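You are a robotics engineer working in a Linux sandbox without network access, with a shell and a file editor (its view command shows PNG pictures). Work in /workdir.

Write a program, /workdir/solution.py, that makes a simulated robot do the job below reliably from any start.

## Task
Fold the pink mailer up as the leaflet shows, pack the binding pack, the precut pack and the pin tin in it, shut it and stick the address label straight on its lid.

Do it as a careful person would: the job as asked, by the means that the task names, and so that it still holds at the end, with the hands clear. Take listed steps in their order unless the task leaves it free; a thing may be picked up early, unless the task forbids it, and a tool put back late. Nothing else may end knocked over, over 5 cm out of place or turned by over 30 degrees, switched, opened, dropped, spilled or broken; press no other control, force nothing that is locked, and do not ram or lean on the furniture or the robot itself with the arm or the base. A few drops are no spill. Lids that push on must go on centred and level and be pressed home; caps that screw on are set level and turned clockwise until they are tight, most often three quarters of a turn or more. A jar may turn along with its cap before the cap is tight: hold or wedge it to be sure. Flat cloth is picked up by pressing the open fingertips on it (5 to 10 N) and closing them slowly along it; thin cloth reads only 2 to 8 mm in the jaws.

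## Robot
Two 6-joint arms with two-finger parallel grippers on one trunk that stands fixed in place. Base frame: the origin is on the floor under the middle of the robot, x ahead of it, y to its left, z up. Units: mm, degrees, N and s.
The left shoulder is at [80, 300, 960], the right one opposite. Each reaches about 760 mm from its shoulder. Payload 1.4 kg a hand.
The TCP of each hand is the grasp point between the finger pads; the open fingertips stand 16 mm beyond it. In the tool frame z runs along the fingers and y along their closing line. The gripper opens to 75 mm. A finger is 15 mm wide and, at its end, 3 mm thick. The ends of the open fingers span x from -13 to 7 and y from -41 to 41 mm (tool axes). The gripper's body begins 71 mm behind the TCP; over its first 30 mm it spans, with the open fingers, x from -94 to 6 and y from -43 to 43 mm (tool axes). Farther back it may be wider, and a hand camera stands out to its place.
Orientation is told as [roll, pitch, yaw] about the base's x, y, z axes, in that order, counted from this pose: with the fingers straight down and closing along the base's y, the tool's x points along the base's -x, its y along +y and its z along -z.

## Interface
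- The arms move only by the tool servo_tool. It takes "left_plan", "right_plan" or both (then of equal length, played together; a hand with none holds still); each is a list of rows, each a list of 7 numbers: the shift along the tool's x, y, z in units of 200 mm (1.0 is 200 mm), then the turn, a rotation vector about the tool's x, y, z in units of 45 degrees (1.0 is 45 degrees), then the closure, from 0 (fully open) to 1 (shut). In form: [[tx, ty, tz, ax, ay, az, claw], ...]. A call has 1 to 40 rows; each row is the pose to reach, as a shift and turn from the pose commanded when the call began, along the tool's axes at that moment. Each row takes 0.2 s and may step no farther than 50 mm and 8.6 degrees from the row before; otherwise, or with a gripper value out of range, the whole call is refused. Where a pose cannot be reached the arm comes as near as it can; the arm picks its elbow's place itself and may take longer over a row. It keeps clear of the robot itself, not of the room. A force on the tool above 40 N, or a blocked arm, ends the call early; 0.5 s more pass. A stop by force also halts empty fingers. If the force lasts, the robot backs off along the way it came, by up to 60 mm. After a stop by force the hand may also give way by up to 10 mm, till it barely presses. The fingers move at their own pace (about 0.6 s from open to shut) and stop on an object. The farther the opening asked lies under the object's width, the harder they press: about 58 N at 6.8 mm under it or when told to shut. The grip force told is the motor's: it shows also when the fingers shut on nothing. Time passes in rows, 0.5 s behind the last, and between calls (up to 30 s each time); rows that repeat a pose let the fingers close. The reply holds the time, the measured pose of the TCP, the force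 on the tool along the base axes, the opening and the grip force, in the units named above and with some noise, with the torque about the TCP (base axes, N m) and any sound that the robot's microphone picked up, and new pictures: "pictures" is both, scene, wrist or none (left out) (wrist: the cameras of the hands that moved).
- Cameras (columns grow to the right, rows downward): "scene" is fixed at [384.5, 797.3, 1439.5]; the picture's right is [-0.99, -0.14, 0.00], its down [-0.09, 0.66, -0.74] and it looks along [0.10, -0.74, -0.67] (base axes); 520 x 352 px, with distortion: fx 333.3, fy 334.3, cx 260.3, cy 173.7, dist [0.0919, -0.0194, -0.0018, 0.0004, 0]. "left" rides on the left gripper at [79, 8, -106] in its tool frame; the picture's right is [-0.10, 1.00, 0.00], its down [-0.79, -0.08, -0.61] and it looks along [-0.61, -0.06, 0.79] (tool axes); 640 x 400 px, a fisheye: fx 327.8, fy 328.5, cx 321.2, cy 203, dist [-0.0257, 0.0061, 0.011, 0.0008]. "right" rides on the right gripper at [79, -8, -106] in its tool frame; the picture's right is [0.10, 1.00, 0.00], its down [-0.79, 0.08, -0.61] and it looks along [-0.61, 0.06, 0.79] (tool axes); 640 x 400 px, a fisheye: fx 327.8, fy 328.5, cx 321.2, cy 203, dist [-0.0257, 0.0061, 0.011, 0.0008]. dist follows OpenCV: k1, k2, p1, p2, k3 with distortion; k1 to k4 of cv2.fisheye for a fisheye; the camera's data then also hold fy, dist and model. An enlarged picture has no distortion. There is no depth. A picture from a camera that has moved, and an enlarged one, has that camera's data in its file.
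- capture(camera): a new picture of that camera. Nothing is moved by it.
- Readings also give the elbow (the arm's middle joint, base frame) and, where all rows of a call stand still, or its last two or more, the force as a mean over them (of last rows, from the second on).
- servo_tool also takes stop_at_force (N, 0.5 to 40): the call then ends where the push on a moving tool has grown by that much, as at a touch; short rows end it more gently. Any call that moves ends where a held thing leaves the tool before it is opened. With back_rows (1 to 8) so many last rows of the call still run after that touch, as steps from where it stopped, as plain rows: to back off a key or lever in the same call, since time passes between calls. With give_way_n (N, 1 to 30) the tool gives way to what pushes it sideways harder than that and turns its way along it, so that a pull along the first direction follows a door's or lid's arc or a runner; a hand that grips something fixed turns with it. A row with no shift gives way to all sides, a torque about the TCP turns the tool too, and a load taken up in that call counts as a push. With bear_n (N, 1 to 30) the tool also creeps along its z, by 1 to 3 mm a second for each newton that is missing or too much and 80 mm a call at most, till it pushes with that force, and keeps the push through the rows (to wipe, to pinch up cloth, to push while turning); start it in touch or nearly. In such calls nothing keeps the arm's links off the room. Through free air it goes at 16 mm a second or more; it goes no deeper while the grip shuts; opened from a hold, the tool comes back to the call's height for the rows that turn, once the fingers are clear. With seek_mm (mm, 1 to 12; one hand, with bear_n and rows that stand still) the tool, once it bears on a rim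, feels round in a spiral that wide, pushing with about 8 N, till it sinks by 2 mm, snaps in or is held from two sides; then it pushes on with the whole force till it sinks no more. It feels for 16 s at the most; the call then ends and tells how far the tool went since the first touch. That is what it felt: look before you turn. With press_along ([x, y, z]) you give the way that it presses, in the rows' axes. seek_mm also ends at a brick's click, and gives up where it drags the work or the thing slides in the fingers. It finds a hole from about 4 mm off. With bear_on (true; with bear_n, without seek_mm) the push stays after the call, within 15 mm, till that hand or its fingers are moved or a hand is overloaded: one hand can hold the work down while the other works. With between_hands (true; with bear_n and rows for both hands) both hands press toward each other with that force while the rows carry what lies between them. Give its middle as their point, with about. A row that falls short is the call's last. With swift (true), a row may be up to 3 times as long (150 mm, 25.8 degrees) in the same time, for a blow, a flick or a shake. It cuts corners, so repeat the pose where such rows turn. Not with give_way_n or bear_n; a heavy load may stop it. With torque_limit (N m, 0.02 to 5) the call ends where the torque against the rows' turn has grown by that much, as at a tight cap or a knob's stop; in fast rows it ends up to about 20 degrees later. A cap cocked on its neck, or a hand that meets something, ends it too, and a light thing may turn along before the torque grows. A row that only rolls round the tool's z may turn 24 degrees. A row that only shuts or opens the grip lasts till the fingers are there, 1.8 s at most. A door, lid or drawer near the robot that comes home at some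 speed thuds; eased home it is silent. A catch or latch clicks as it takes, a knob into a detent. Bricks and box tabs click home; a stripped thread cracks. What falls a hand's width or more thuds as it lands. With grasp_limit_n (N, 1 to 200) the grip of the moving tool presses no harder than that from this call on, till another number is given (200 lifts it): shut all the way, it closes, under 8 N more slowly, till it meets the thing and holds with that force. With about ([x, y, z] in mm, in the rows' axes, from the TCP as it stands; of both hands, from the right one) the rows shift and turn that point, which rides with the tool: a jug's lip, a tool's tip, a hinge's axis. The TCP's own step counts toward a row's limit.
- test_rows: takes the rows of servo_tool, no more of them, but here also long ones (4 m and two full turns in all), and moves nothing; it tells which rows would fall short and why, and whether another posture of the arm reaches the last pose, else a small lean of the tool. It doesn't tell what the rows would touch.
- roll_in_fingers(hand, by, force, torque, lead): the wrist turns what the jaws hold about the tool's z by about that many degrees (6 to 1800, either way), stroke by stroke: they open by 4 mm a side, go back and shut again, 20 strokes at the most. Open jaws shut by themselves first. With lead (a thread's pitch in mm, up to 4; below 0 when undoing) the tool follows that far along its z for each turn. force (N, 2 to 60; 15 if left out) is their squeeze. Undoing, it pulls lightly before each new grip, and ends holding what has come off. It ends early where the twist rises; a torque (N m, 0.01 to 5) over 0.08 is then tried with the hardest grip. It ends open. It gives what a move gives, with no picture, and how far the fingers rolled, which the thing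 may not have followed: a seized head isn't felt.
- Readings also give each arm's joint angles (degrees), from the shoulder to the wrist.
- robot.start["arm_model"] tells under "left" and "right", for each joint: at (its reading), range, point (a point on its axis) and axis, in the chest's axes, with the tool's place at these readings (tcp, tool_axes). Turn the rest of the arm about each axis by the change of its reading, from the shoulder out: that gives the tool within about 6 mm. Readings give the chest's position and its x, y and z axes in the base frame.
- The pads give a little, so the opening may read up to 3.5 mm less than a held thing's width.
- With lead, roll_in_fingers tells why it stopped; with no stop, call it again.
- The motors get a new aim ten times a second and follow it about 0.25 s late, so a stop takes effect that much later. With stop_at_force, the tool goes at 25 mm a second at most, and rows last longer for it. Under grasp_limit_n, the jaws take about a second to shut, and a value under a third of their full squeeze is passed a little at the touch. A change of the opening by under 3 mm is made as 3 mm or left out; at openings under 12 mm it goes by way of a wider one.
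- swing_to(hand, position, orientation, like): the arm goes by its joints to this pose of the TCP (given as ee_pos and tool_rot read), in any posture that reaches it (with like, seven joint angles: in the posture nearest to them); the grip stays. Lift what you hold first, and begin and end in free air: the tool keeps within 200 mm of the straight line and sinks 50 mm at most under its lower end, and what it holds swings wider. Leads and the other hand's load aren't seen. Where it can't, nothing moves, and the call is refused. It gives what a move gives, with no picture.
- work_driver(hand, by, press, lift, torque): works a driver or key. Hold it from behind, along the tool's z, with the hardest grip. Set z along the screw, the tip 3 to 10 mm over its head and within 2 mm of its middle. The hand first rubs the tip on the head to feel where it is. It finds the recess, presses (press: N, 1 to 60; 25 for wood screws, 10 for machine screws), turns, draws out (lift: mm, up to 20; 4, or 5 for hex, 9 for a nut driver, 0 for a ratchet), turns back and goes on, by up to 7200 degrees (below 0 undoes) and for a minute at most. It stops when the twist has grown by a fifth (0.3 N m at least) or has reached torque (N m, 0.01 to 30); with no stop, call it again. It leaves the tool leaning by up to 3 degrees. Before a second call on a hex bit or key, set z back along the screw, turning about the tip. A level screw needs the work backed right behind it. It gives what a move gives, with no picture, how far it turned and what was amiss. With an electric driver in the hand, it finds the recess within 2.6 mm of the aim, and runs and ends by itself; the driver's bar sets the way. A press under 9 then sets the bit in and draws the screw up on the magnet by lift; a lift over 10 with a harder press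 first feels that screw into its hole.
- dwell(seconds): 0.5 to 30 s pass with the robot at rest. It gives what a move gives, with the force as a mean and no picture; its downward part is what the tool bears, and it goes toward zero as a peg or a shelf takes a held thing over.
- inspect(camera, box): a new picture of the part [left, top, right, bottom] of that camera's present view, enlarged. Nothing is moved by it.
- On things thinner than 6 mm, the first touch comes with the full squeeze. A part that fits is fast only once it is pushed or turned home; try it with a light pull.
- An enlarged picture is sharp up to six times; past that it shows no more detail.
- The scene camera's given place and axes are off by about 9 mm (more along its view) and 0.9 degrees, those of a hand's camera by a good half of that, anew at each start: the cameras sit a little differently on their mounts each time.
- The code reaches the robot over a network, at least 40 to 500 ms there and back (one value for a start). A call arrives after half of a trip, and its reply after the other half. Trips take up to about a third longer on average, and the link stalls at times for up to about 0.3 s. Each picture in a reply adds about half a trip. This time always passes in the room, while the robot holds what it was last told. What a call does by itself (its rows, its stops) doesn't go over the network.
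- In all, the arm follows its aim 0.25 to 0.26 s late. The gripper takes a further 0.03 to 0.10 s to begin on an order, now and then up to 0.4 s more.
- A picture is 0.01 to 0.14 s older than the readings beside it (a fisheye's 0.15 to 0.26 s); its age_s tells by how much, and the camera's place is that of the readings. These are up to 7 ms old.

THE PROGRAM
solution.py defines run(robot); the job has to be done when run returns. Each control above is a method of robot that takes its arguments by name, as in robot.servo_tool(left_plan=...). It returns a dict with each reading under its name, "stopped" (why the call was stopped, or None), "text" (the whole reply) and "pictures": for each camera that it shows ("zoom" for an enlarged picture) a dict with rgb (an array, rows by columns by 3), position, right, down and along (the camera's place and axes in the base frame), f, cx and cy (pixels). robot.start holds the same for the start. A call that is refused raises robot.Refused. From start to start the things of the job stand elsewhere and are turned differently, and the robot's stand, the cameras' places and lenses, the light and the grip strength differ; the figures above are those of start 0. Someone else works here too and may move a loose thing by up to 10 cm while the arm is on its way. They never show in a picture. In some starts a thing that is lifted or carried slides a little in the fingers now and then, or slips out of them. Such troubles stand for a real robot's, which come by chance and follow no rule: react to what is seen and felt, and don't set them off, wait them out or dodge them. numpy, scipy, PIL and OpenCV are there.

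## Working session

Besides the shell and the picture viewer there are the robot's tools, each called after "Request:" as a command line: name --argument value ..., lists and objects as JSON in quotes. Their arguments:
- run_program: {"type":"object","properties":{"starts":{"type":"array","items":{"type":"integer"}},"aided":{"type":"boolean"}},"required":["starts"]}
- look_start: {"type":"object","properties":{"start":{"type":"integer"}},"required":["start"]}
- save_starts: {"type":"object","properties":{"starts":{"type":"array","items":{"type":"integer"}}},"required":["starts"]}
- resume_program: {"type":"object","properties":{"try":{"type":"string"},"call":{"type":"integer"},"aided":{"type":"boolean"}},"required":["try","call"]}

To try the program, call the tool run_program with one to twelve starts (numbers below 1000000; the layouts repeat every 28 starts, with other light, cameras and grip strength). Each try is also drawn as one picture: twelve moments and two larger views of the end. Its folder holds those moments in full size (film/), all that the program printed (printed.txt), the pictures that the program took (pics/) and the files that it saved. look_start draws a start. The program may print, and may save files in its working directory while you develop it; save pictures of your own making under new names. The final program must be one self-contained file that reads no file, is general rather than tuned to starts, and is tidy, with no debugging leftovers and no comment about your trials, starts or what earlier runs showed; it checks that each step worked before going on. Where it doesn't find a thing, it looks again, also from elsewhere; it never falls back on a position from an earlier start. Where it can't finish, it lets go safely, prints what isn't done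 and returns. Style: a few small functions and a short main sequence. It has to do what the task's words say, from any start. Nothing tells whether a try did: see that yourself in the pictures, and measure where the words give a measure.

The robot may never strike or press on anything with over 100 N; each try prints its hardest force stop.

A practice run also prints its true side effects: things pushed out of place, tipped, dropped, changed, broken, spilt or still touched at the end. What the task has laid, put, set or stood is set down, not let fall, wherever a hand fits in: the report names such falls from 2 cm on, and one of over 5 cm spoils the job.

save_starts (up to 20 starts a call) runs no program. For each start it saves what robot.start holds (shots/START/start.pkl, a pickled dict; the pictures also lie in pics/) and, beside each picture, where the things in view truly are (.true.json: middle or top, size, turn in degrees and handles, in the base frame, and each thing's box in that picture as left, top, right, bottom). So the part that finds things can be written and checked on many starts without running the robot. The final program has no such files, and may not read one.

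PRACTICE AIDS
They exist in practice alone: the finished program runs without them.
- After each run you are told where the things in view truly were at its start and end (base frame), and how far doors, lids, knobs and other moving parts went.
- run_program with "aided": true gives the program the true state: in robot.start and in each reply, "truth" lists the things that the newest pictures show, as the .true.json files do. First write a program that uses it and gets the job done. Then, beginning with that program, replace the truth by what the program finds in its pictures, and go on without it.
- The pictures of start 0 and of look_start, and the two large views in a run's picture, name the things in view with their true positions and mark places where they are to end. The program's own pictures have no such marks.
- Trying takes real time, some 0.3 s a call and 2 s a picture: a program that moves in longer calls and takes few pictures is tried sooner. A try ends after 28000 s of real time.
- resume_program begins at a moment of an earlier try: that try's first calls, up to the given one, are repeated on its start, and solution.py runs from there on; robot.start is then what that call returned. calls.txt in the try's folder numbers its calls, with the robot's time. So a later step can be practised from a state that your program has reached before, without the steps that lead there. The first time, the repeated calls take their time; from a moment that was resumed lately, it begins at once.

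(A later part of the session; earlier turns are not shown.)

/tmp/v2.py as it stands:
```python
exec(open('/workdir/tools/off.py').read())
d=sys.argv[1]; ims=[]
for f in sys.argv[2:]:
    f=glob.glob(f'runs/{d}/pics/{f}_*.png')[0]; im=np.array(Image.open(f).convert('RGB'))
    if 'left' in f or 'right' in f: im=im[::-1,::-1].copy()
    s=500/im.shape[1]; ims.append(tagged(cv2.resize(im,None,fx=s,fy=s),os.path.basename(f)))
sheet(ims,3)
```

Request:
run_program --starts '[112,113,114,115,116,117,118,119,120,121,122,123]' --aided false

```text
start 112: the program ran to its end; ended at 2300 s after 1308 calls; force stops 0; side effects: none; picture: runs/079_start112/film.png
truly, at the start (base frame, mm): pink mailer middle [422.0, 185.0, 741.0], turned -55.0 degrees; binding pack middle [431.0, -166.0, 748.0], turned -86.0 degrees; pink mailer inside top [426.0, 188.0, 742.0], turned -55.0 degrees; precut pack middle [394.0, 427.0, 748.0], turned -115.0 degrees; pin tin middle [560.0, 399.0, 750.0], turned 129.0 degrees; address label middle [585.0, -149.0, 815.0], turned -86.0 degrees; cone pin middle [460.0, -525.0, 784.0], turned -90.0 degrees; cone pin middle [505.0, -525.0, 784.0], turned -90.0 degrees; thread guide middle [535.0, -428.0, 753.0], turned -180.0 degrees; cone pin middle [550.0, -525.0, 784.0], turned -90.0 degrees; pink mailer left inner wall middle [314.0, 342.0, 741.0], turned to -0.0 degrees (shut 90.0, open 0.0); square mast middle [600.0, -525.0, 834.0], turned -90.0 degrees; pink mailer left wall top middle [333.0, 315.0, 741.0], turned to -0.0 degrees (shut 90.0, open 0.0); pink mailer left back ear middle [428.0, 332.0, 741.0], turned to 0.0 degrees (shut 90.0, open 0.0); pink mailer left outer wall middle [352.0, 288.0, 741.0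], turned to 0.0 degrees (shut 90.0, open 0.0); pink mailer left lid wing middle [508.0, 376.0, 741.0], turned to -0.0 degrees (shut 90.0, open 0.0)
truly, at the end (base frame, mm): address label middle [435.0, -76.0, 802.0], turned -78.0 degrees; cone pin middle [460.0, -525.0, 784.0], turned -90.0 degrees
truly, parts that move: pink mailer left inner wall turns from 90 (shut) to 0 (open) degrees: -0 at the start, -10.6 to 107.2 on the way, 90.7 at the end; pink mailer left wall top turns from 90 (shut) to 0 (open) degrees: -0 at the start, -10.3 to 103.2 on the way, 88.7 at the end; pink mailer left back ear turns from 90 (shut) to 0 (open) degrees: 0 at the start, -79.7 to 140.1 on the way, 90 at the end; pink mailer left outer wall turns from 90 (shut) to 0 (open) degrees: 0 at the start, -6.7 to 90.4 on the way, 89.6 at the end; pink mailer left lid wing turns from 90 (shut) to 0 (open) degrees: -0 at the start, -0 to 151.6 on the way, 90.7 at the end; pink mailer left front ear turns from 90 (shut) to 0 (open) degrees: -0 at the start, -0.6 to 148.6 on the way, 90 at the end; pink mailer front wall turns from 90 (shut) to 0 (open) degrees: 0 at the start, 0 to 137.2 on the way, 89.3 at the end; pink mailer back wall turns from 90 (shut) to 0 (open) degrees: -0 at the start, -0.8 to 129 on the way, 91.1 at the end
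the blank could not be dragged to the edge of the table
the blank could not be dragged to the edge of the table
The mailer is packed, shut and labelled.

start 113: the program ran to its end; ended at 1745 s after 909 calls; force stops 0; side effects: none; picture: runs/079_start113/film.png
truly, at the start (base frame, mm): pink mailer middle [480.0, 1.0, 741.0], turned 49.0 degrees; binding pack middle [279.0, -338.0, 748.0], turned 44.0 degrees; pink mailer inside top [477.0, 3.0, 742.0], turned 49.0 degrees; precut pack middle [478.0, 221.0, 748.0], turned -22.0 degrees; pin tin middle [502.0, 303.0, 748.0], turned -93.0 degrees; address label middle [484.0, -406.0, 815.0], turned -124.0 degrees; pink mailer lid middle [345.0, 116.0, 741.0], turned to 0.0 degrees (shut 90.0, open 0.0); pink mailer left inner wall middle [356.0, -144.0, 741.0], turned to 0.0 degrees (shut 90.0, open 0.0); pink mailer tuck flap middle [281.0, 172.0, 741.0], turned to -0.0 degrees (shut 90.0, open 0.0); pink mailer left wall top middle [378.0, -119.0, 741.0], turned to 0.0 degrees (shut 90.0, open 0.0); pink mailer left lid wing middle [274.0, 35.0, 741.0], turned to 0.0 degrees (shut 90.0, open 0.0); pink mailer left outer wall middle [399.0, -94.0, 741.0], turned to -0.0 degrees (shut 90.0, open 0.0); pink mailer back wall middle [412.0, 59.0, 741.0], turned to -0.0 degrees (shut 90.0, open 0.0); pink mailer right lid wing middle [415.0, 200.0, 741.0], turned to 0.0 degrees (shut 90.0, open 0.0); pink mailer left front ear middle [471.0, -145.0, 741.0], turned to -0.0 degrees (shut 90.0, open 0.0); pink mailer left back ear middle [338.0, -31.0, 741.0], turned to 0.0 degrees (shut 90.0, open 0.0)
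truly, at the end (base frame, mm): pink mailer middle [442.0, -25.0, 741.0], turned -79.0 degrees; binding pack middle [446.0, -29.0, 750.0], turned -171.0 degrees; pink mailer inside top [446.0, -24.0, 742.0], turned -79.0 degrees; precut pack middle [433.0, 24.0, 750.0], turned 102.0 degrees; pin tin middle [450.0, -72.0, 750.0], turned -171.0 degrees; address label middle [484.0, -406.0, 815.0], turned -124.0 degrees; cone pin middle [360.0, -675.0, 784.0], turned -90.0 degrees; cone pin middle [405.0, -675.0, 784.0], turned -90.0 degrees; thread guide middle [435.0, -578.0, 753.0], turned -180.0 degrees
truly, parts that move: pink mailer lid turns from 90 (shut) to 0 (open) degrees: 0 at the start, -84.2 to 24.2 on the way, -6.8 at the end; pink mailer left inner wall turns from 90 (shut) to 0 (open) degrees: 0 at the start, -13.1 to 107.2 on the way, 91.9 at the end; pink mailer tuck flap turns from 90 (shut) to 0 (open) degrees: -0 at the start, -0.3 to 113.8 on the way, 67.6 at the end; pink mailer left wall top turns from 90 (shut) to 0 (open) degrees: 0 at the start, -12.6 to 103.5 on the way, 88 at the end; pink mailer left lid wing turns from 90 (shut) to 0 (open) degrees: 0 at the start, -0.2 to 0.5 on the way, 0.3 at the end; pink mailer left outer wall turns from 90 (shut) to 0 (open) degrees: -0 at the start, -8 to 90.4 on the way, 89.6 at the end; pink mailer back wall turns from 90 (shut) to 0 (open) degrees: -0 at the start, -1.8 to 134.7 on the way, 89.9 at the end; pink mailer right lid wing turns from 90 (shut) to 0 (open) degrees: 0 at the start, 0 to 0.9 on the way, 0.8 at the end
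the mailer does not look as it should
the mailer does not look as it should
the mailer does not look as it should
the mailer does not look as it should
Not done: fold the right wing, make room for the left wing, fold the left wing, shut the lid, stick the label on, press the label down, check lid and label

start 114: the program ran to its end; ended at 2265 s after 1030 calls; force stops 0; side effects: none; picture: runs/079_start114/film.png
truly, at the start (base frame, mm): pink mailer middle [444.0, 93.0, 741.0], turned -124.0 degrees; binding pack middle [422.0, -274.0, 748.0], turned 105.0 degrees; pink mailer inside top [448.0, 91.0, 742.0], turned -124.0 degrees; precut pack middle [611.0, 369.0, 748.0], turned -4.0 degrees; pin tin middle [495.0, 356.0, 748.0], turned 121.0 degrees; address label middle [644.0, -234.0, 815.0], turned -81.0 degrees; pink mailer right inner wall middle [337.0, -64.0, 741.0], turned to 0.0 degrees (shut 90.0, open 0.0); pink mailer right wall top middle [355.0, -37.0, 741.0], turned to 0.0 degrees (shut 90.0, open 0.0); pink mailer right outer wall middle [374.0, -10.0, 741.0], turned to -0.0 degrees (shut 90.0, open 0.0); pink mailer right back ear middle [451.0, -53.0, 741.0], turned to 0.0 degrees (shut 90.0, open 0.0); pink mailer right front ear middle [306.0, 46.0, 741.0], turned to -0.0 degrees (shut 90.0, open 0.0); pink mailer right lid wing middle [531.0, -98.0, 741.0], turned to 0.0 degrees (shut 90.0, open 0.0); pink mailer back wall middle [518.0, 43.0, 741.0], turned to -0.0 degrees (shut 90.0, open 0.0); pink mailer front wall middle [371.0, 144.0, 741.0], turned to 0.0 degrees (shut 90.0, open 0.0); pink mailer lid middle [591.0, -7.0, 741.0], turned to -0.0 degrees (shut 90.0, open 0.0); pink mailer tuck flap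 middle [661.0, -56.0, 741.0], turned to -0.0 degrees (shut 90.0, open 0.0)
truly, at the end (base frame, mm): pink mailer middle [432.0, -57.0, 741.0], turned -75.0 degrees; address label middle [427.0, -60.0, 802.0], turned -74.0 degrees
truly, parts that move: pink mailer right inner wall turns from 90 (shut) to 0 (open) degrees: 0 at the start, 0 to 106.9 on the way, 91.6 at the end; pink mailer right wall top turns from 90 (shut) to 0 (open) degrees: 0 at the start, 0 to 104.1 on the way, 87.8 at the end; pink mailer right outer wall turns from 90 (shut) to 0 (open) degrees: -0 at the start, -0 to 90.4 on the way, 89.6 at the end; pink mailer right back ear turns from 90 (shut) to 0 (open) degrees: 0 at the start, -80.5 to 144.3 on the way, 89.5 at the end; pink mailer right front ear turns from 90 (shut) to 0 (open) degrees: -0 at the start, -1.4 to 146.1 on the way, 89.5 at the end; pink mailer right lid wing turns from 90 (shut) to 0 (open) degrees: 0 at the start, 0 to 150.8 on the way, 90.2 at the end; pink mailer back wall turns from 90 (shut) to 0 (open) degrees: -0 at the start, -1.5 to 142.8 on the way, 91.1 at the end; pink mailer front wall turns from 90 (shut) to 0 (open) degrees: 0 at the start, 0 to 137.9 on the way, 89.3 at the end
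the binding pack is not between the fingers
The mailer is packed, shut and labelled.

start 115: the program ran to its end; ended at 1740 s after 916 calls; force stops 0; side effects: none; picture: runs/079_start115/film.png
truly, at the start (base frame, mm): pink mailer middle [418.0, 45.0, 741.0], turned -67.0 degrees; binding pack middle [386.0, -327.0, 748.0], turned -99.0 degrees; pink mailer inside top [422.0, 47.0, 742.0], turned -67.0 degrees; precut pack middle [388.0, 339.0, 748.0], turned -50.0 degrees; pin tin middle [493.0, 286.0, 748.0], turned -81.0 degrees; address label middle [609.0, -232.0, 815.0], turned -79.0 degrees; pink mailer right front ear middle [382.0, -97.0, 741.0], turned to -0.0 degrees (shut 90.0, open 0.0); pink mailer front wall middle [336.0, 10.0, 741.0], turned to 0.0 degrees (shut 90.0, open 0.0); pink mailer right outer wall middle [466.0, -70.0, 741.0], turned to -0.0 degrees (shut 90.0, open 0.0); pink mailer right wall top middle [479.0, -100.0, 741.0], turned to 0.0 degrees (shut 90.0, open 0.0); pink mailer right inner wall middle [492.0, -131.0, 741.0], turned to 0.0 degrees (shut 90.0, open 0.0); pink mailer left front ear middle [292.0, 119.0, 741.0], turned to -0.0 degrees (shut 90.0, open 0.0); pink mailer right back ear middle [544.0, -29.0, 741.0], turned to 0.0 degrees (shut 90.0, open 0.0); pink mailer back wall middle [501.0, 80.0, 741.0], turned to -0.0 degrees (shut 90.0, open 0.0); pink mailer left outer wall middle [370.0, 160.0, 741.0], turned to -0.0 degrees (shut 90.0, open 0.0); pink mailer left wall top middle [357.0, 191.0, 741.0], turned to 0.0 degrees (shut 90.0, open 0.0)
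truly, at the end (base frame, mm): address label middle [436.0, -51.0, 802.0], turned -76.0 degrees; cone pin middle [410.0, -575.0, 784.0], turned -90.0 degrees; cone pin middle [455.0, -575.0, 784.0], turned -90.0 degrees
truly, parts that move: pink mailer right front ear turns from 90 (shut) to 0 (open) degrees: -0 at the start, -1.1 to 147.8 on the way, 89.5 at the end; pink mailer front wall turns from 90 (shut) to 0 (open) degrees: 0 at the start, 0 to 139.9 on the way, 89.4 at the end; pink mailer right outer wall turns from 90 (shut) to 0 (open) degrees: -0 at the start, -0 to 90.4 on the way, 89.6 at the end; pink mailer right wall top turns from 90 (shut) to 0 (open) degrees: 0 at the start, 0 to 104 on the way, 88 at the end; pink mailer right inner wall turns from 90 (shut) to 0 (open) degrees: 0 at the start, 0 to 107.9 on the way, 91.3 at the end; pink mailer left front ear turns from 90 (shut) to 0 (open) degrees: -0 at the start, -4.6 to 144.5 on the way, 89.5 at the end; pink mailer right back ear turns from 90 (shut) to 0 (open) degrees: 0 at the start, -80.1 to 145.4 on the way, 89.5 at the end; pink mailer back wall turns from 90 (shut) to 0 (open) degrees: -0 at the start, -1.6 to 144 on the way, 91 at the end
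The mailer is packed, shut and labelled.

start 116: the program ran to its end; ended at 1694 s after 899 calls; force stops 0; side effects: none; picture: runs/079_start116/film.png
truly, at the start (base frame, mm): pink mailer middle [437.0, 52.0, 741.0], turned -52.0 degrees; binding pack middle [590.0, -334.0, 748.0], turned -160.0 degrees; pink mailer inside top [440.0, 54.0, 742.0], turned -52.0 degrees; precut pack middle [613.0, 144.0, 750.0], turned -99.0 degrees; pin tin middle [562.0, 261.0, 750.0], turned 102.0 degrees; address label middle [694.0, -376.0, 815.0], turned -89.0 degrees; pink mailer left front ear middle [295.0, 89.0, 741.0], turned to -0.0 degrees (shut 90.0, open 0.0); pink mailer left outer wall middle [360.0, 149.0, 741.0], turned to 0.0 degrees (shut 90.0, open 0.0); pink mailer left wall top middle [339.0, 175.0, 741.0], turned to -0.0 degrees (shut 90.0, open 0.0); pink mailer left inner wall middle [319.0, 201.0, 741.0], turned to -0.0 degrees (shut 90.0, open 0.0); pink mailer front wall middle [367.0, -4.0, 741.0], turned to 0.0 degrees (shut 90.0, open 0.0); cone pin middle [460.0, -675.0, 784.0], turned -90.0 degrees; pink mailer left back ear middle [433.0, 198.0, 741.0], turned to 0.0 degrees (shut 90.0, open 0.0); pink mailer back wall middle [507.0, 107.0, 741.0], turned to -0.0 degrees (shut 90.0, open 0.0); cone pin middle [505.0, -675.0, 784.0], turned -90.0 degrees; thread guide middle [535.0, -578.0, 753.0], turned -180.0 degrees
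truly, at the end (base frame, mm): address label middle [439.0, -48.0, 802.0], turned -76.0 degrees
truly, parts that move: pink mailer left front ear turns from 90 (shut) to 0 (open) degrees: -0 at the start, -2 to 145.9 on the way, 89.5 at the end; pink mailer left outer wall turns from 90 (shut) to 0 (open) degrees: 0 at the start, -7.3 to 90.4 on the way, 89.6 at the end; pink mailer left wall top turns from 90 (shut) to 0 (open) degrees: -0 at the start, -11.2 to 102.5 on the way, 90 at the end; pink mailer left inner wall turns from 90 (shut) to 0 (open) degrees: -0 at the start, -11.5 to 106.8 on the way, 89.4 at the end; pink mailer front wall turns from 90 (shut) to 0 (open) degrees: 0 at the start, 0 to 138.3 on the way, 89.4 at the end; pink mailer left back ear turns from 90 (shut) to 0 (open) degrees: 0 at the start, -80.2 to 141.1 on the way, 90 at the end; pink mailer back wall turns from 90 (shut) to 0 (open) degrees: -0 at the start, -0.7 to 123.6 on the way, 90.9 at the end; pink mailer left lid wing turns from 90 (shut) to 0 (open) degrees: 0 at the start, 0 to 152.7 on the way, 91.1 at the end
The mailer is packed, shut and labelled.

start 117: the program ran to its end; ended at 2138 s after 933 calls; force stops 0; side effects: swap squares was dropped, not set down; precut pack was let fall 11 cm into its place; picture: runs/079_start117/film.png
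truly, at the start (base frame, mm): pink mailer middle [442.0, -127.0, 741.0], turned -95.0 degrees; binding pack middle [499.0, -459.0, 748.0], turned 156.0 degrees; pink mailer inside top [446.0, -128.0, 742.0], turned -95.0 degrees; precut pack middle [550.0, 180.0, 748.0], turned -150.0 degrees; pin tin middle [643.0, 91.0, 748.0], turned 71.0 degrees; address label middle [668.0, -369.0, 815.0], turned -89.0 degrees; pink mailer right inner wall middle [425.0, -317.0, 741.0], turned to 0.0 degrees (shut 90.0, open 0.0); thread guide middle [585.0, -628.0, 753.0], turned -180.0 degrees; pink mailer right wall top middle [428.0, -284.0, 741.0], turned to 0.0 degrees (shut 90.0, open 0.0); pink mailer right front ear middle [344.0, -235.0, 741.0], turned to -0.0 degrees (shut 90.0, open 0.0); square mast middle [650.0, -725.0, 834.0], turned -90.0 degrees; pink mailer right outer wall middle [431.0, -251.0, 741.0], turned to -0.0 degrees (shut 90.0, open 0.0)
truly, at the end (base frame, mm): address label middle [442.0, -32.0, 802.0], turned -81.0 degrees
truly, parts that move: pink mailer right inner wall turns from 90 (shut) to 0 (open) degrees: 0 at the start, 0 to 105.5 on the way, 91.6 at the end; pink mailer right wall top turns from 90 (shut) to 0 (open) degrees: 0 at the start, 0 to 104.2 on the way, 87.8 at the end; pink mailer right front ear turns from 90 (shut) to 0 (open) degrees: -0 at the start, -1.4 to 145.6 on the way, 89.5 at the end; pink mailer right outer wall turns from 90 (shut) to 0 (open) degrees: -0 at the start, -0 to 90.4 on the way, 89.6 at the end; pink mailer left front ear turns from 90 (shut) to 0 (open) degrees: -0 at the start, -1.3 to 145.3 on the way, 90 at the end; pink mailer left outer wall turns from 90 (shut) to 0 (open)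 degrees: -0 at the start, -6.6 to 90.4 on the way, 89.6 at the end; pink mailer left wall top turns from 90 (shut) to 0 (open) degrees: 0 at the start, -9 to 103.7 on the way, 89.1 at the end; pink mailer left inner wall turns from 90 (shut) to 0 (open) degrees: 0 at the start, -9.3 to 107.1 on the way, 90.2 at the end
stopped in row 29 (left hand): the held thing left the tool; the commanded pose is now the measured one
The mailer is packed, shut and labelled.

start 118: the program ran to its end; ended at 2223 s after 977 calls; force stops 0; side effects: none; picture: runs/079_start118/film.png
truly, at the start (base frame, mm): pink mailer middle [416.0, -34.0, 741.0], turned -96.0 degrees; binding pack middle [692.0, -236.0, 748.0], turned 172.0 degrees; pink mailer inside top [420.0, -35.0, 742.0], turned -96.0 degrees; precut pack middle [578.0, 164.0, 748.0], turned 55.0 degrees; pin tin middle [446.0, 248.0, 748.0], turned 6.0 degrees; address label middle [585.0, -418.0, 815.0], turned -53.0 degrees; cone pin middle [460.0, -675.0, 784.0], turned -90.0 degrees; pink mailer right inner wall middle [395.0, -224.0, 741.0], turned to 0.0 degrees (shut 90.0, open 0.0); cone pin middle [505.0, -675.0, 784.0], turned -90.0 degrees; pink mailer left inner wall middle [436.0, 155.0, 741.0], turned to 0.0 degrees (shut 90.0, open 0.0); thread guide middle [535.0, -578.0, 753.0], turned -180.0 degrees; pink mailer right wall top middle [399.0, -191.0, 741.0], turned to 0.0 degrees (shut 90.0, open 0.0); cone pin middle [550.0, -675.0, 784.0], turned -90.0 degrees; pink mailer left wall top middle [433.0, 123.0, 741.0], turned to 0.0 degrees (shut 90.0, open 0.0); pink mailer left front ear middle [341.0, 91.0, 741.0], turned to -0.0 degrees (shut 90.0, open 0.0);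 pink mailer right front ear middle [316.0, -141.0, 741.0], turned to -0.0 degrees (shut 90.0, open 0.0)
truly, at the end (base frame, mm): pink mailer middle [441.0, -47.0, 741.0], turned -75.0 degrees; address label middle [427.0, -47.0, 802.0], turned -75.0 degrees; cone pin middle [460.0, -675.0, 784.0], turned -90.0 degrees
truly, parts that move: pink mailer right inner wall turns from 90 (shut) to 0 (open) degrees: 0 at the start, 0 to 107.4 on the way, 92.1 at the end; pink mailer left inner wall turns from 90 (shut) to 0 (open) degrees: 0 at the start, -13 to 108 on the way, 91.1 at the end; pink mailer right wall top turns from 90 (shut) to 0 (open) degrees: 0 at the start, 0 to 104.1 on the way, 87.2 at the end; pink mailer left wall top turns from 90 (shut) to 0 (open) degrees: 0 at the start, -12.6 to 103.7 on the way, 88.2 at the end; pink mailer left front ear turns from 90 (shut) to 0 (open) degrees: -0 at the start, -2 to 148.1 on the way, 89.5 at the end; pink mailer right front ear turns from 90 (shut) to 0 (open) degrees: -0 at the start, -1.4 to 147.3 on the way, 89.5 at the end; pink mailer right outer wall turns from 90 (shut) to 0 (open) degrees: -0 at the start, -0 to 90.4 on the way, 89.6 at the end; pink mailer left outer wall turns from 90 (shut) to 0 (open) degrees: -0 at the start, -8.1 to 90.4 on the way, 89.6 at the end
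the label sits 16 mm off the middle and 1 degrees askew
the label sits 16 mm off the middle and 1 degrees askew
the label sits 16 mm off the middle and 1 degrees askew
the label sits 16 mm off the middle and 1 degrees askew
Not done: check lid and label

start 119: the program ran to its end; ended at 2092 s after 961 calls; force stops 0; side effects: none; picture: runs/079_start119/film.png
truly, at the start (base frame, mm): pink mailer middle [409.0, 27.0, 741.0], turned -96.0 degrees; binding pack middle [378.0, -269.0, 748.0], turned -110.0 degrees; pink mailer inside top [413.0, 27.0, 742.0], turned -96.0 degrees; precut pack middle [617.0, 316.0, 748.0], turned -100.0 degrees; pin tin middle [555.0, 191.0, 748.0], turned 94.0 degrees; address label middle [594.0, -274.0, 815.0], turned -126.0 degrees; pink mailer right front ear middle [310.0, -80.0, 741.0], turned to -0.0 degrees (shut 90.0, open 0.0); pink mailer right outer wall middle [397.0, -96.0, 741.0], turned to -0.0 degrees (shut 90.0, open 0.0); pink mailer right wall top middle [393.0, -130.0, 741.0], turned to 0.0 degrees (shut 90.0, open 0.0); pink mailer right inner wall middle [390.0, -162.0, 741.0], turned to 0.0 degrees (shut 90.0, open 0.0); pink mailer left front ear middle [333.0, 152.0, 741.0], turned to -0.0 degrees (shut 90.0, open 0.0); pink mailer front wall middle [320.0, 36.0, 741.0], turned to 0.0 degrees (shut 90.0, open 0.0); pink mailer left outer wall middle [421.0, 151.0, 741.0], turned to -0.0 degrees (shut 90.0, open 0.0); pink mailer right back ear middle [485.0, -97.0, 741.0], turned to 0.0 degrees (shut 90.0, open 0.0); pink mailer left wall top middle [425.0, 185.0, 741.0], turned to 0.0 degrees (shut 90.0, open 0.0); pink mailer left inner wall middle [428.0, 217.0, 741.0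], turned to 0.0 degrees (shut 90.0, open 0.0)
truly, at the end (base frame, mm): address label middle [450.0, -81.0, 802.0], turned -79.0 degrees; cone pin middle [410.0, -575.0, 784.0], turned -90.0 degrees; cone pin middle [455.0, -575.0, 784.0], turned -90.0 degrees
truly, parts that move: pink mailer right front ear turns from 90 (shut) to 0 (open) degrees: -0 at the start, -1.4 to 147.7 on the way, 89.5 at the end; pink mailer right outer wall turns from 90 (shut) to 0 (open) degrees: -0 at the start, -0 to 90.4 on the way, 89.6 at the end; pink mailer right wall top turns from 90 (shut) to 0 (open) degrees: 0 at the start, 0 to 104.1 on the way, 88 at the end; pink mailer right inner wall turns from 90 (shut) to 0 (open) degrees: 0 at the start, 0 to 104.8 on the way, 91.3 at the end; pink mailer left front ear turns from 90 (shut) to 0 (open) degrees: -0 at the start, -1.6 to 149.6 on the way, 90.1 at the end; pink mailer front wall turns from 90 (shut) to 0 (open) degrees: 0 at the start, 0 to 138 on the way, 89.4 at the end; pink mailer left outer wall turns from 90 (shut) to 0 (open) degrees: -0 at the start, -8.7 to 90.4 on the way, 89.6 at the end; pink mailer right back ear turns from 90 (shut) to 0 (open) degrees: 0 at the start, -78.7 to 145.2 on the way, 89.5 at the end
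The mailer is packed, shut and labelled.

start 120: the program ran to its end; ended at 2096 s after 912 calls; force stops 0; side effects: none; picture: runs/079_start120/film.png
truly, at the start (base frame, mm): pink mailer middle [487.0, 9.0, 741.0], turned 42.0 degrees; binding pack middle [484.0, -242.0, 748.0], turned 89.0 degrees; pink mailer inside top [484.0, 12.0, 742.0], turned 42.0 degrees; precut pack middle [506.0, 271.0, 748.0], turned -34.0 degrees; pin tin middle [510.0, 362.0, 748.0], turned 30.0 degrees; address label middle [612.0, -223.0, 815.0], turned -60.0 degrees; cone pin middle [460.0, -525.0, 784.0], turned -90.0 degrees; pink mailer left lid wing middle [286.0, 70.0, 741.0], turned to 0.0 degrees (shut 90.0, open 0.0); pink mailer lid middle [368.0, 142.0, 741.0], turned to -0.0 degrees (shut 90.0, open 0.0); pink mailer tuck flap middle [311.0, 205.0, 741.0], turned to -0.0 degrees (shut 90.0, open 0.0); cone pin middle [505.0, -525.0, 784.0], turned -90.0 degrees; pink mailer back wall middle [427.0, 76.0, 741.0], turned to -0.0 degrees (shut 90.0, open 0.0); pink mailer left back ear middle [341.0, -3.0, 741.0], turned to 0.0 degrees (shut 90.0, open 0.0); cone pin middle [550.0, -525.0, 784.0], turned -90.0 degrees; pink mailer right lid wing middle [447.0, 215.0, 741.0], turned to 0.0 degrees (shut 90.0, open 0.0); square mast middle [600.0, -525.0, 834.0], turned -90.0 degrees
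truly, at the end (base frame, mm): address label middle [422.0, -34.0, 802.0], turned -78.0 degrees
truly, parts that move: pink mailer left lid wing turns from 90 (shut) to 0 (open) degrees: 0 at the start, -0.7 to 151.1 on the way, 89.8 at the end; pink mailer lid turns from 90 (shut) to 0 (open) degrees: -0 at the start, -84.6 to 91 on the way, 91 at the end; pink mailer tuck flap turns from 90 (shut) to 0 (open) degrees: -0 at the start, -0 to 116.7 on the way, 88.6 at the end; pink mailer back wall turns from 90 (shut) to 0 (open) degrees: -0 at the start, -0.8 to 142.9 on the way, 91.1 at the end; pink mailer left back ear turns from 90 (shut) to 0 (open) degrees: 0 at the start, -79.8 to 141.9 on the way, 89.5 at the end; pink mailer right lid wing turns from 90 (shut) to 0 (open) degrees: 0 at the start, 0 to 149.7 on the way, 89.1 at the end; pink mailer left inner wall turns from 90 (shut) to 0 (open) degrees: 0 at the start, -12.3 to 107.5 on the way, 90.4 at the end; pink mailer right back ear turns from 90 (shut) to 0 (open) degrees: 0 at the start, -79.8 to 139.9 on the way, 89.5 at the end
The mailer is packed, shut and labelled.

start 121: the program ran to its end; ended at 2037 s after 992 calls; force stops 0; side effects: none; picture: runs/079_start121/film.png
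truly, at the start (base frame, mm): pink mailer middle [302.0, 57.0, 741.0], turned -106.0 degrees; binding pack middle [380.0, -232.0, 748.0], turned -132.0 degrees; pink mailer inside top [306.0, 56.0, 742.0], turned -106.0 degrees; precut pack middle [236.0, 280.0, 748.0], turned 64.0 degrees; pin tin middle [336.0, 408.0, 748.0], turned -98.0 degrees; address label middle [502.0, -260.0, 815.0], turned -116.0 degrees; pink mailer right back ear middle [353.0, -80.0, 741.0], turned to 0.0 degrees (shut 90.0, open 0.0); pink mailer left inner wall middle [356.0, 240.0, 741.0], turned to 0.0 degrees (shut 90.0, open 0.0); pink mailer left wall top middle [346.0, 208.0, 741.0], turned to 0.0 degrees (shut 90.0, open 0.0); pink mailer right outer wall middle [266.0, -62.0, 741.0], turned to -0.0 degrees (shut 90.0, open 0.0); pink mailer left outer wall middle [337.0, 176.0, 741.0], turned to -0.0 degrees (shut 90.0, open 0.0); pink mailer right wall top middle [257.0, -94.0, 741.0], turned to 0.0 degrees (shut 90.0, open 0.0); pink mailer right inner wall middle [248.0, -126.0, 741.0], turned to 0.0 degrees (shut 90.0, open 0.0); pink mailer left front ear middle [250.0, 194.0, 741.0], turned to -0.0 degrees (shut 90.0, open 0.0); pink mailer right lid wing middle [443.0, -98.0, 741.0], turned to 0.0 degrees (shut 90.0, open 0.0); pink mailer left back ear middle [419.0, 144.0, 741.0], turned to 0.0 degrees (shut 90.0, open 0.0)
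truly, at the end (base frame, mm): address label middle [454.0, -70.0, 802.0], turned -80.0 degrees; cone pin middle [360.0, -525.0, 784.0], turned -90.0 degrees; cone pin middle [405.0, -525.0, 784.0], turned -90.0 degrees; cone pin middle [450.0, -525.0, 784.0], turned -90.0 degrees
truly, parts that move: pink mailer right back ear turns from 90 (shut) to 0 (open) degrees: 0 at the start, -64.6 to 142.1 on the way, 89.5 at the end; pink mailer left inner wall turns from 90 (shut) to 0 (open) degrees: 0 at the start, -13.7 to 107.7 on the way, 90.1 at the end; pink mailer left wall top turns from 90 (shut) to 0 (open) degrees: 0 at the start, -13.3 to 102.6 on the way, 89.2 at the end; pink mailer right outer wall turns from 90 (shut) to 0 (open) degrees: -0 at the start, -0 to 90.4 on the way, 89.6 at the end; pink mailer left outer wall turns from 90 (shut) to 0 (open) degrees: -0 at the start, -8.4 to 90.4 on the way, 89.6 at the end; pink mailer right wall top turns from 90 (shut) to 0 (open) degrees: 0 at the start, 0 to 104.1 on the way, 88 at the end; pink mailer right inner wall turns from 90 (shut) to 0 (open) degrees: 0 at the start, 0 to 106.5 on the way, 91.3 at the end; pink mailer left front ear turns from 90 (shut) to 0 (open) degrees: -0 at the start, -0.3 to 146.3 on the way, 90 at the end
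the pin tin is not between the fingers
The mailer is packed, shut and labelled.

start 122: the program ran to its end; ended at 1962 s after 928 calls; force stops 0; side effects: none; picture: runs/079_start122/film.png
truly, at the start (base frame, mm): pink mailer middle [383.0, -60.0, 741.0], turned -122.0 degrees; binding pack middle [276.0, -255.0, 750.0], turned 96.0 degrees; pink mailer inside top [387.0, -62.0, 742.0], turned -122.0 degrees; precut pack middle [306.0, 237.0, 748.0], turned -13.0 degrees; pin tin middle [412.0, 251.0, 748.0], turned 76.0 degrees; address label middle [492.0, -374.0, 815.0], turned -116.0 degrees; pink mailer left front ear middle [370.0, 86.0, 741.0], turned to -0.0 degrees (shut 90.0, open 0.0); pink mailer front wall middle [308.0, -13.0, 741.0], turned to 0.0 degrees (shut 90.0, open 0.0); pink mailer left outer wall middle [449.0, 46.0, 741.0], turned to -0.0 degrees (shut 90.0, open 0.0); pink mailer left wall top middle [466.0, 75.0, 741.0], turned to 0.0 degrees (shut 90.0, open 0.0); pink mailer left inner wall middle [483.0, 102.0, 741.0], turned to 0.0 degrees (shut 90.0, open 0.0); pink mailer right wall top middle [301.0, -194.0, 741.0], turned to -0.0 degrees (shut 90.0, open 0.0); pink mailer right inner wall middle [283.0, -222.0, 741.0], turned to -0.0 degrees (shut 90.0, open 0.0); pink mailer right outer wall middle [318.0, -166.0, 741.0], turned to -0.0 degrees (shut 90.0, open 0.0); pink mailer right back ear middle [397.0, -205.0, 741.0], turned to 0.0 degrees (shut 90.0, open 0.0); pink mailer right front ear middle [247.0, -113.0, 741.0], turned to -0.0 degrees (shut 90.0, open 0.0)
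truly, at the end (base frame, mm): pink mailer middle [440.0, -47.0, 741.0], turned -76.0 degrees; address label middle [438.0, -51.0, 802.0], turned -76.0 degrees; cone pin middle [410.0, -625.0, 784.0], turned -90.0 degrees; cone pin middle [455.0, -625.0, 784.0], turned -90.0 degrees
truly, parts that move: pink mailer left front ear turns from 90 (shut) to 0 (open) degrees: -0 at the start, -2.2 to 146.4 on the way, 89.5 at the end; pink mailer front wall turns from 90 (shut) to 0 (open) degrees: 0 at the start, 0 to 138.4 on the way, 89.4 at the end; pink mailer left outer wall turns from 90 (shut) to 0 (open) degrees: -0 at the start, -7 to 90.4 on the way, 89.6 at the end; pink mailer left wall top turns from 90 (shut) to 0 (open) degrees: 0 at the start, -12.1 to 103.3 on the way, 89 at the end; pink mailer left inner wall turns from 90 (shut) to 0 (open) degrees: 0 at the start, -12.5 to 108.1 on the way, 90.4 at the end; pink mailer right wall top turns from 90 (shut) to 0 (open) degrees: -0 at the start, -0 to 104.1 on the way, 87.4 at the end; pink mailer right inner wall turns from 90 (shut) to 0 (open) degrees: -0 at the start, -0 to 108 on the way, 91.9 at the end; pink mailer right outer wall turns from 90 (shut) to 0 (open) degrees: -0 at the start, -0 to 90.4 on the way, 89.6 at the end
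The mailer is packed, shut and labelled.

start 123: the program ran to its end; ended at 1933 s after 990 calls; force stops 0; side effects: none; picture: runs/079_start123/film.png
truly, at the start (base frame, mm): pink mailer middle [426.0, 197.0, 741.0], turned -119.0 degrees; binding pack middle [483.0, -181.0, 748.0], turned -104.0 degrees; pink mailer inside top [430.0, 195.0, 742.0], turned -119.0 degrees; precut pack middle [360.0, 398.0, 748.0], turned 22.0 degrees; pin tin middle [560.0, 391.0, 749.0], turned -129.0 degrees; address label middle [600.0, -227.0, 815.0], turned -83.0 degrees; pink mailer front wall middle [348.0, 240.0, 741.0], turned to -0.0 degrees (shut 90.0, open 0.0); pink mailer left front ear middle [405.0, 341.0, 741.0], turned to -0.0 degrees (shut 90.0, open 0.0); pink mailer right front ear middle [293.0, 136.0, 741.0], turned to -0.0 degrees (shut 90.0, open 0.0); cone pin middle [460.0, -525.0, 784.0], turned -90.0 degrees; pink mailer left outer wall middle [486.0, 306.0, 741.0], turned to -0.0 degrees (shut 90.0, open 0.0); pink mailer left wall top middle [502.0, 335.0, 741.0], turned to -0.0 degrees (shut 90.0, open 0.0); pink mailer right outer wall middle [367.0, 87.0, 741.0], turned to -0.0 degrees (shut 90.0, open 0.0); cone pin middle [505.0, -525.0, 784.0], turned -90.0 degrees; pink mailer left inner wall middle [518.0, 364.0, 741.0], turned to -0.0 degrees (shut 90.0, open 0.0); pink mailer right wall top middle [351.0, 58.0, 741.0], turned to 0.0 degrees (shut 90.0, open 0.0)
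truly, at the end (base frame, mm): address label middle [428.0, -65.0, 802.0], turned -78.0 degrees; cone pin middle [460.0, -525.0, 784.0], turned -90.0 degrees
truly, parts that move: pink mailer front wall turns from 90 (shut) to 0 (open) degrees: -0 at the start, -0 to 137.7 on the way, 89.3 at the end; pink mailer left front ear turns from 90 (shut) to 0 (open) degrees: -0 at the start, -1.1 to 148.7 on the way, 90.1 at the end; pink mailer right front ear turns from 90 (shut) to 0 (open) degrees: -0 at the start, -1.2 to 142.4 on the way, 89.5 at the end; pink mailer left outer wall turns from 90 (shut) to 0 (open) degrees: -0 at the start, -8.3 to 90.4 on the way, 89.6 at the end; pink mailer left wall top turns from 90 (shut) to 0 (open) degrees: -0 at the start, -14.1 to 103.2 on the way, 88.9 at the end; pink mailer right outer wall turns from 90 (shut) to 0 (open) degrees: -0 at the start, -0 to 90.4 on the way, 89.6 at the end; pink mailer left inner wall turns from 90 (shut) to 0 (open) degrees: -0 at the start, -14.5 to 104.8 on the way, 90.5 at the end; pink mailer right wall top turns from 90 (shut) to 0 (open) degrees: 0 at the start, 0 to 104 on the way, 87.7 at the end
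the binding pack is not between the fingers
The mailer is packed, shut and labelled.
```

```bash
cd /workdir && cp solution.py clean079.py
ls runs/079_start113/pics | sort -n | grep png | tail -70 | tr '\n' ' '; grep -n dwell runs/079_start113/calls.txt | tail -2
```

```text
533_zoom.png 535_left.png 538_zoom.png 540_left.png 558_zoom.png 560_left.png 581_zoom.png 583_left.png 614_zoom.png 616_left.png 619_zoom.png 621_left.png 633_zoom.png 635_right.png 653_zoom.png 655_right.png 675_zoom.png 678_right.png 710_zoom.png 712_right.png 713_zoom.png 725_right.png 733_zoom.png 735_right.png 744_zoom.png 746_right.png 747_zoom.png 754_left.png 764_zoom.png 766_left.png 774_zoom.png 776_left.png 777_zoom.png 781_left.png 789_zoom.png 791_left.png 800_zoom.png 802_left.png 803_zoom.png 807_zoom.png 809_left.png 820_zoom.png 822_right.png 840_zoom.png 842_right.png 850_zoom.png 852_right.png 853_scene.png 855_left.png 866_zoom.png 869_zoom.png 871_left.png 882_zoom.png 884_right.png 885_scene.png 887_left.png 898_zoom.png 901_zoom.png 903_left.png 914_zoom.png 916_right.png 917_scene.png 919_left.png 930_zoom.png 933_zoom.png 935_left.png 947_zoom.png 949_right.png 950_scene.png 952_left.png 619:619 1227.8 s dwell
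779:779 1517.8 s dwell
```

```bash
cd /workdir && python3 /tmp/v2.py 079_start113 840 842 850 852 853 855 866 869 871
```

```text
(no output)
```

View /workdir/view/a.png

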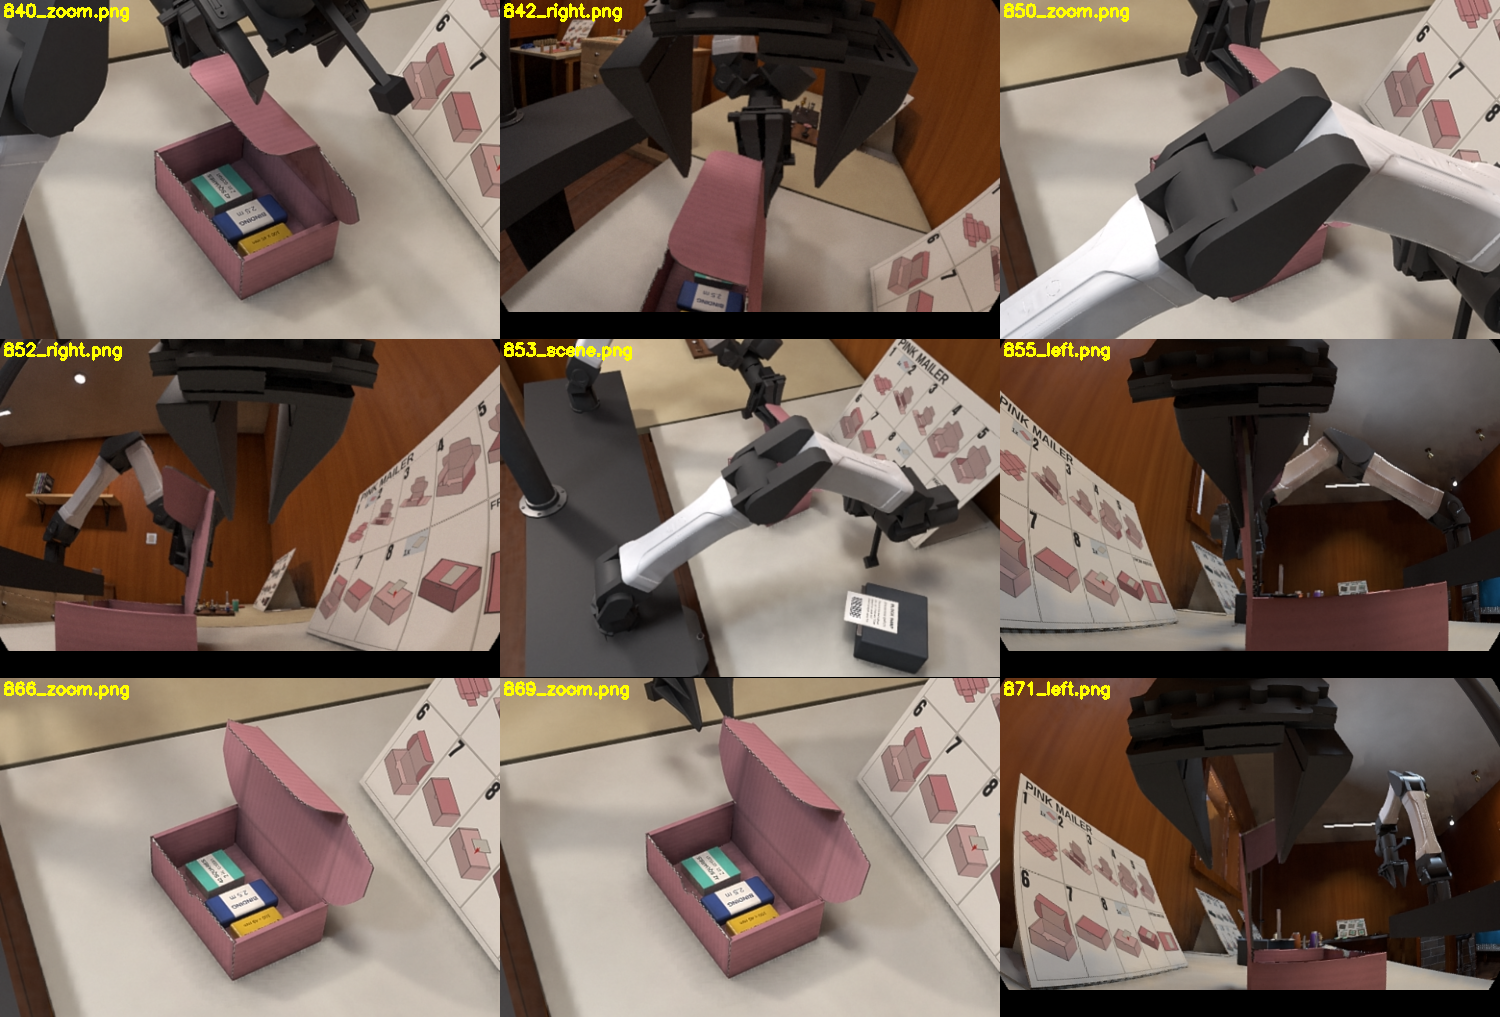

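```bash
cd /workdir && ls runs/079_start117/pics | sort -n | grep png | awk -F_ '$1>640 && $1<790' | tr '\n' ' '; echo; ls runs/079_start118/pics | sort -n | grep png | tail -32 | tr '\n' ' '; echo; grep -H "held thing\|slipped" runs/0[5-7]*/out.txt | cut -c1-200
```

```text
652_right.png 661_zoom.png 663_right.png 672_zoom.png 674_right.png 675_zoom.png 681_left.png 700_zoom.png 701_zoom.png 704_zoom.png 706_left.png 707_zoom.png 711_left.png 720_zoom.png 722_left.png 733_zoom.png 735_left.png 736_zoom.png 739_zoom.png 741_left.png 751_zoom.png 753_right.png 754_scene.png 756_left.png 774_zoom.png 776_right.png 781_zoom.png 783_right.png 
842_right.png 846_zoom.png 848_left.png 856_zoom.png 858_right.png 893_zoom.png 896_zoom.png 898_left.png 901_scene.png 905_right.png 909_right.png 918_zoom.png 920_right.png 923_zoom.png 925_left.png 947_zoom.png 949_left.png 969_zoom.png 972_zoom.png 974_left.png 983_zoom.png 984_zoom.png 987_zoom.png 989_left.png 1001_zoom.png 1002_zoom.png 1005_zoom.png 1007_left.png 1016_zoom.png 1017_zoom.png 1020_zoom.png 1022_left.png 
runs/053_start19/out.txt:  ( stopped in row 3 (right hand): the held thing left the tool; the comma )
runs/061_start14/out.txt:   [190] *** {'stopped': 'stopped in row 40 (left hand): the held thing left the tool; the commanded pose is now the measured one', 'heard': 'thud'}
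runs/061_start14/out.txt:   [190] !!! stopped in row 40 (left hand): the held thing left the tool; the commanded pose is now the measured one
runs/067_start14/out.txt:   [170] *** {'stopped': 'stopped in row 6 (left hand): the held thing left the tool; the commanded pose is now the measured one'}
runs/067_start14/out.txt:   [170] !!! stopped in row 6 (left hand): the held thing left the tool; the commanded pose is now the measured one ['park:1428', 'put_on_table:1391', 'travel:454', 'move:414'
runs/068_start4/out.txt:   [605] *** {'stopped': 'stopped in row 4 (left hand): the held thing left the tool; the commanded pose is now the measured one'}
runs/068_start4/out.txt:   [605] !!! stopped in row 4 (left hand): the held thing left the tool; the commanded pose is now the measured one ['stow:1867', 'pick:1382', 'move:414', 'move:516']
runs/070_start17/out.txt:   [641] *** {'stopped': 'stopped in row 4 (right hand): the held thing left the tool; the commanded pose is now the measured one'}
runs/070_start17/out.txt:   [641] !!! stopped in row 4 (right hand): the held thing left the tool; the commanded pose is now the measured one ['stow:1929', 'put:2366', 'put:1416', 'reach:452', 'steer:
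runs/070_start17/out.txt:   [642] *** {'stopped': 'stopped in row 1 (right hand): the held thing left the tool; the commanded pose is now the measured one'}
runs/070_start7/out.txt:   [631] *** {'stopped': 'stopped in row 4 (right hand): the held thing left the tool; the commanded pose is now the measured one'}
runs/070_start7/out.txt:   [631] !!! stopped in row 4 (right hand): the held thing left the tool; the commanded pose is now the measured one ['stow:1929', 'put:2366', 'put:1416', 'reach:452', 'steer:4
runs/071_start7/out.txt:   [672] *** {'stopped': 'stopped in row 7 (left hand): the held thing left the tool; the commanded pose is now the measured one'}
runs/071_start7/out.txt:   [672] !!! stopped in row 7 (left hand): the held thing left the tool; the commanded pose is now the measured one ['stow:1958', 'approach:1597', 'travel:458', 'move:418', 'mo
```

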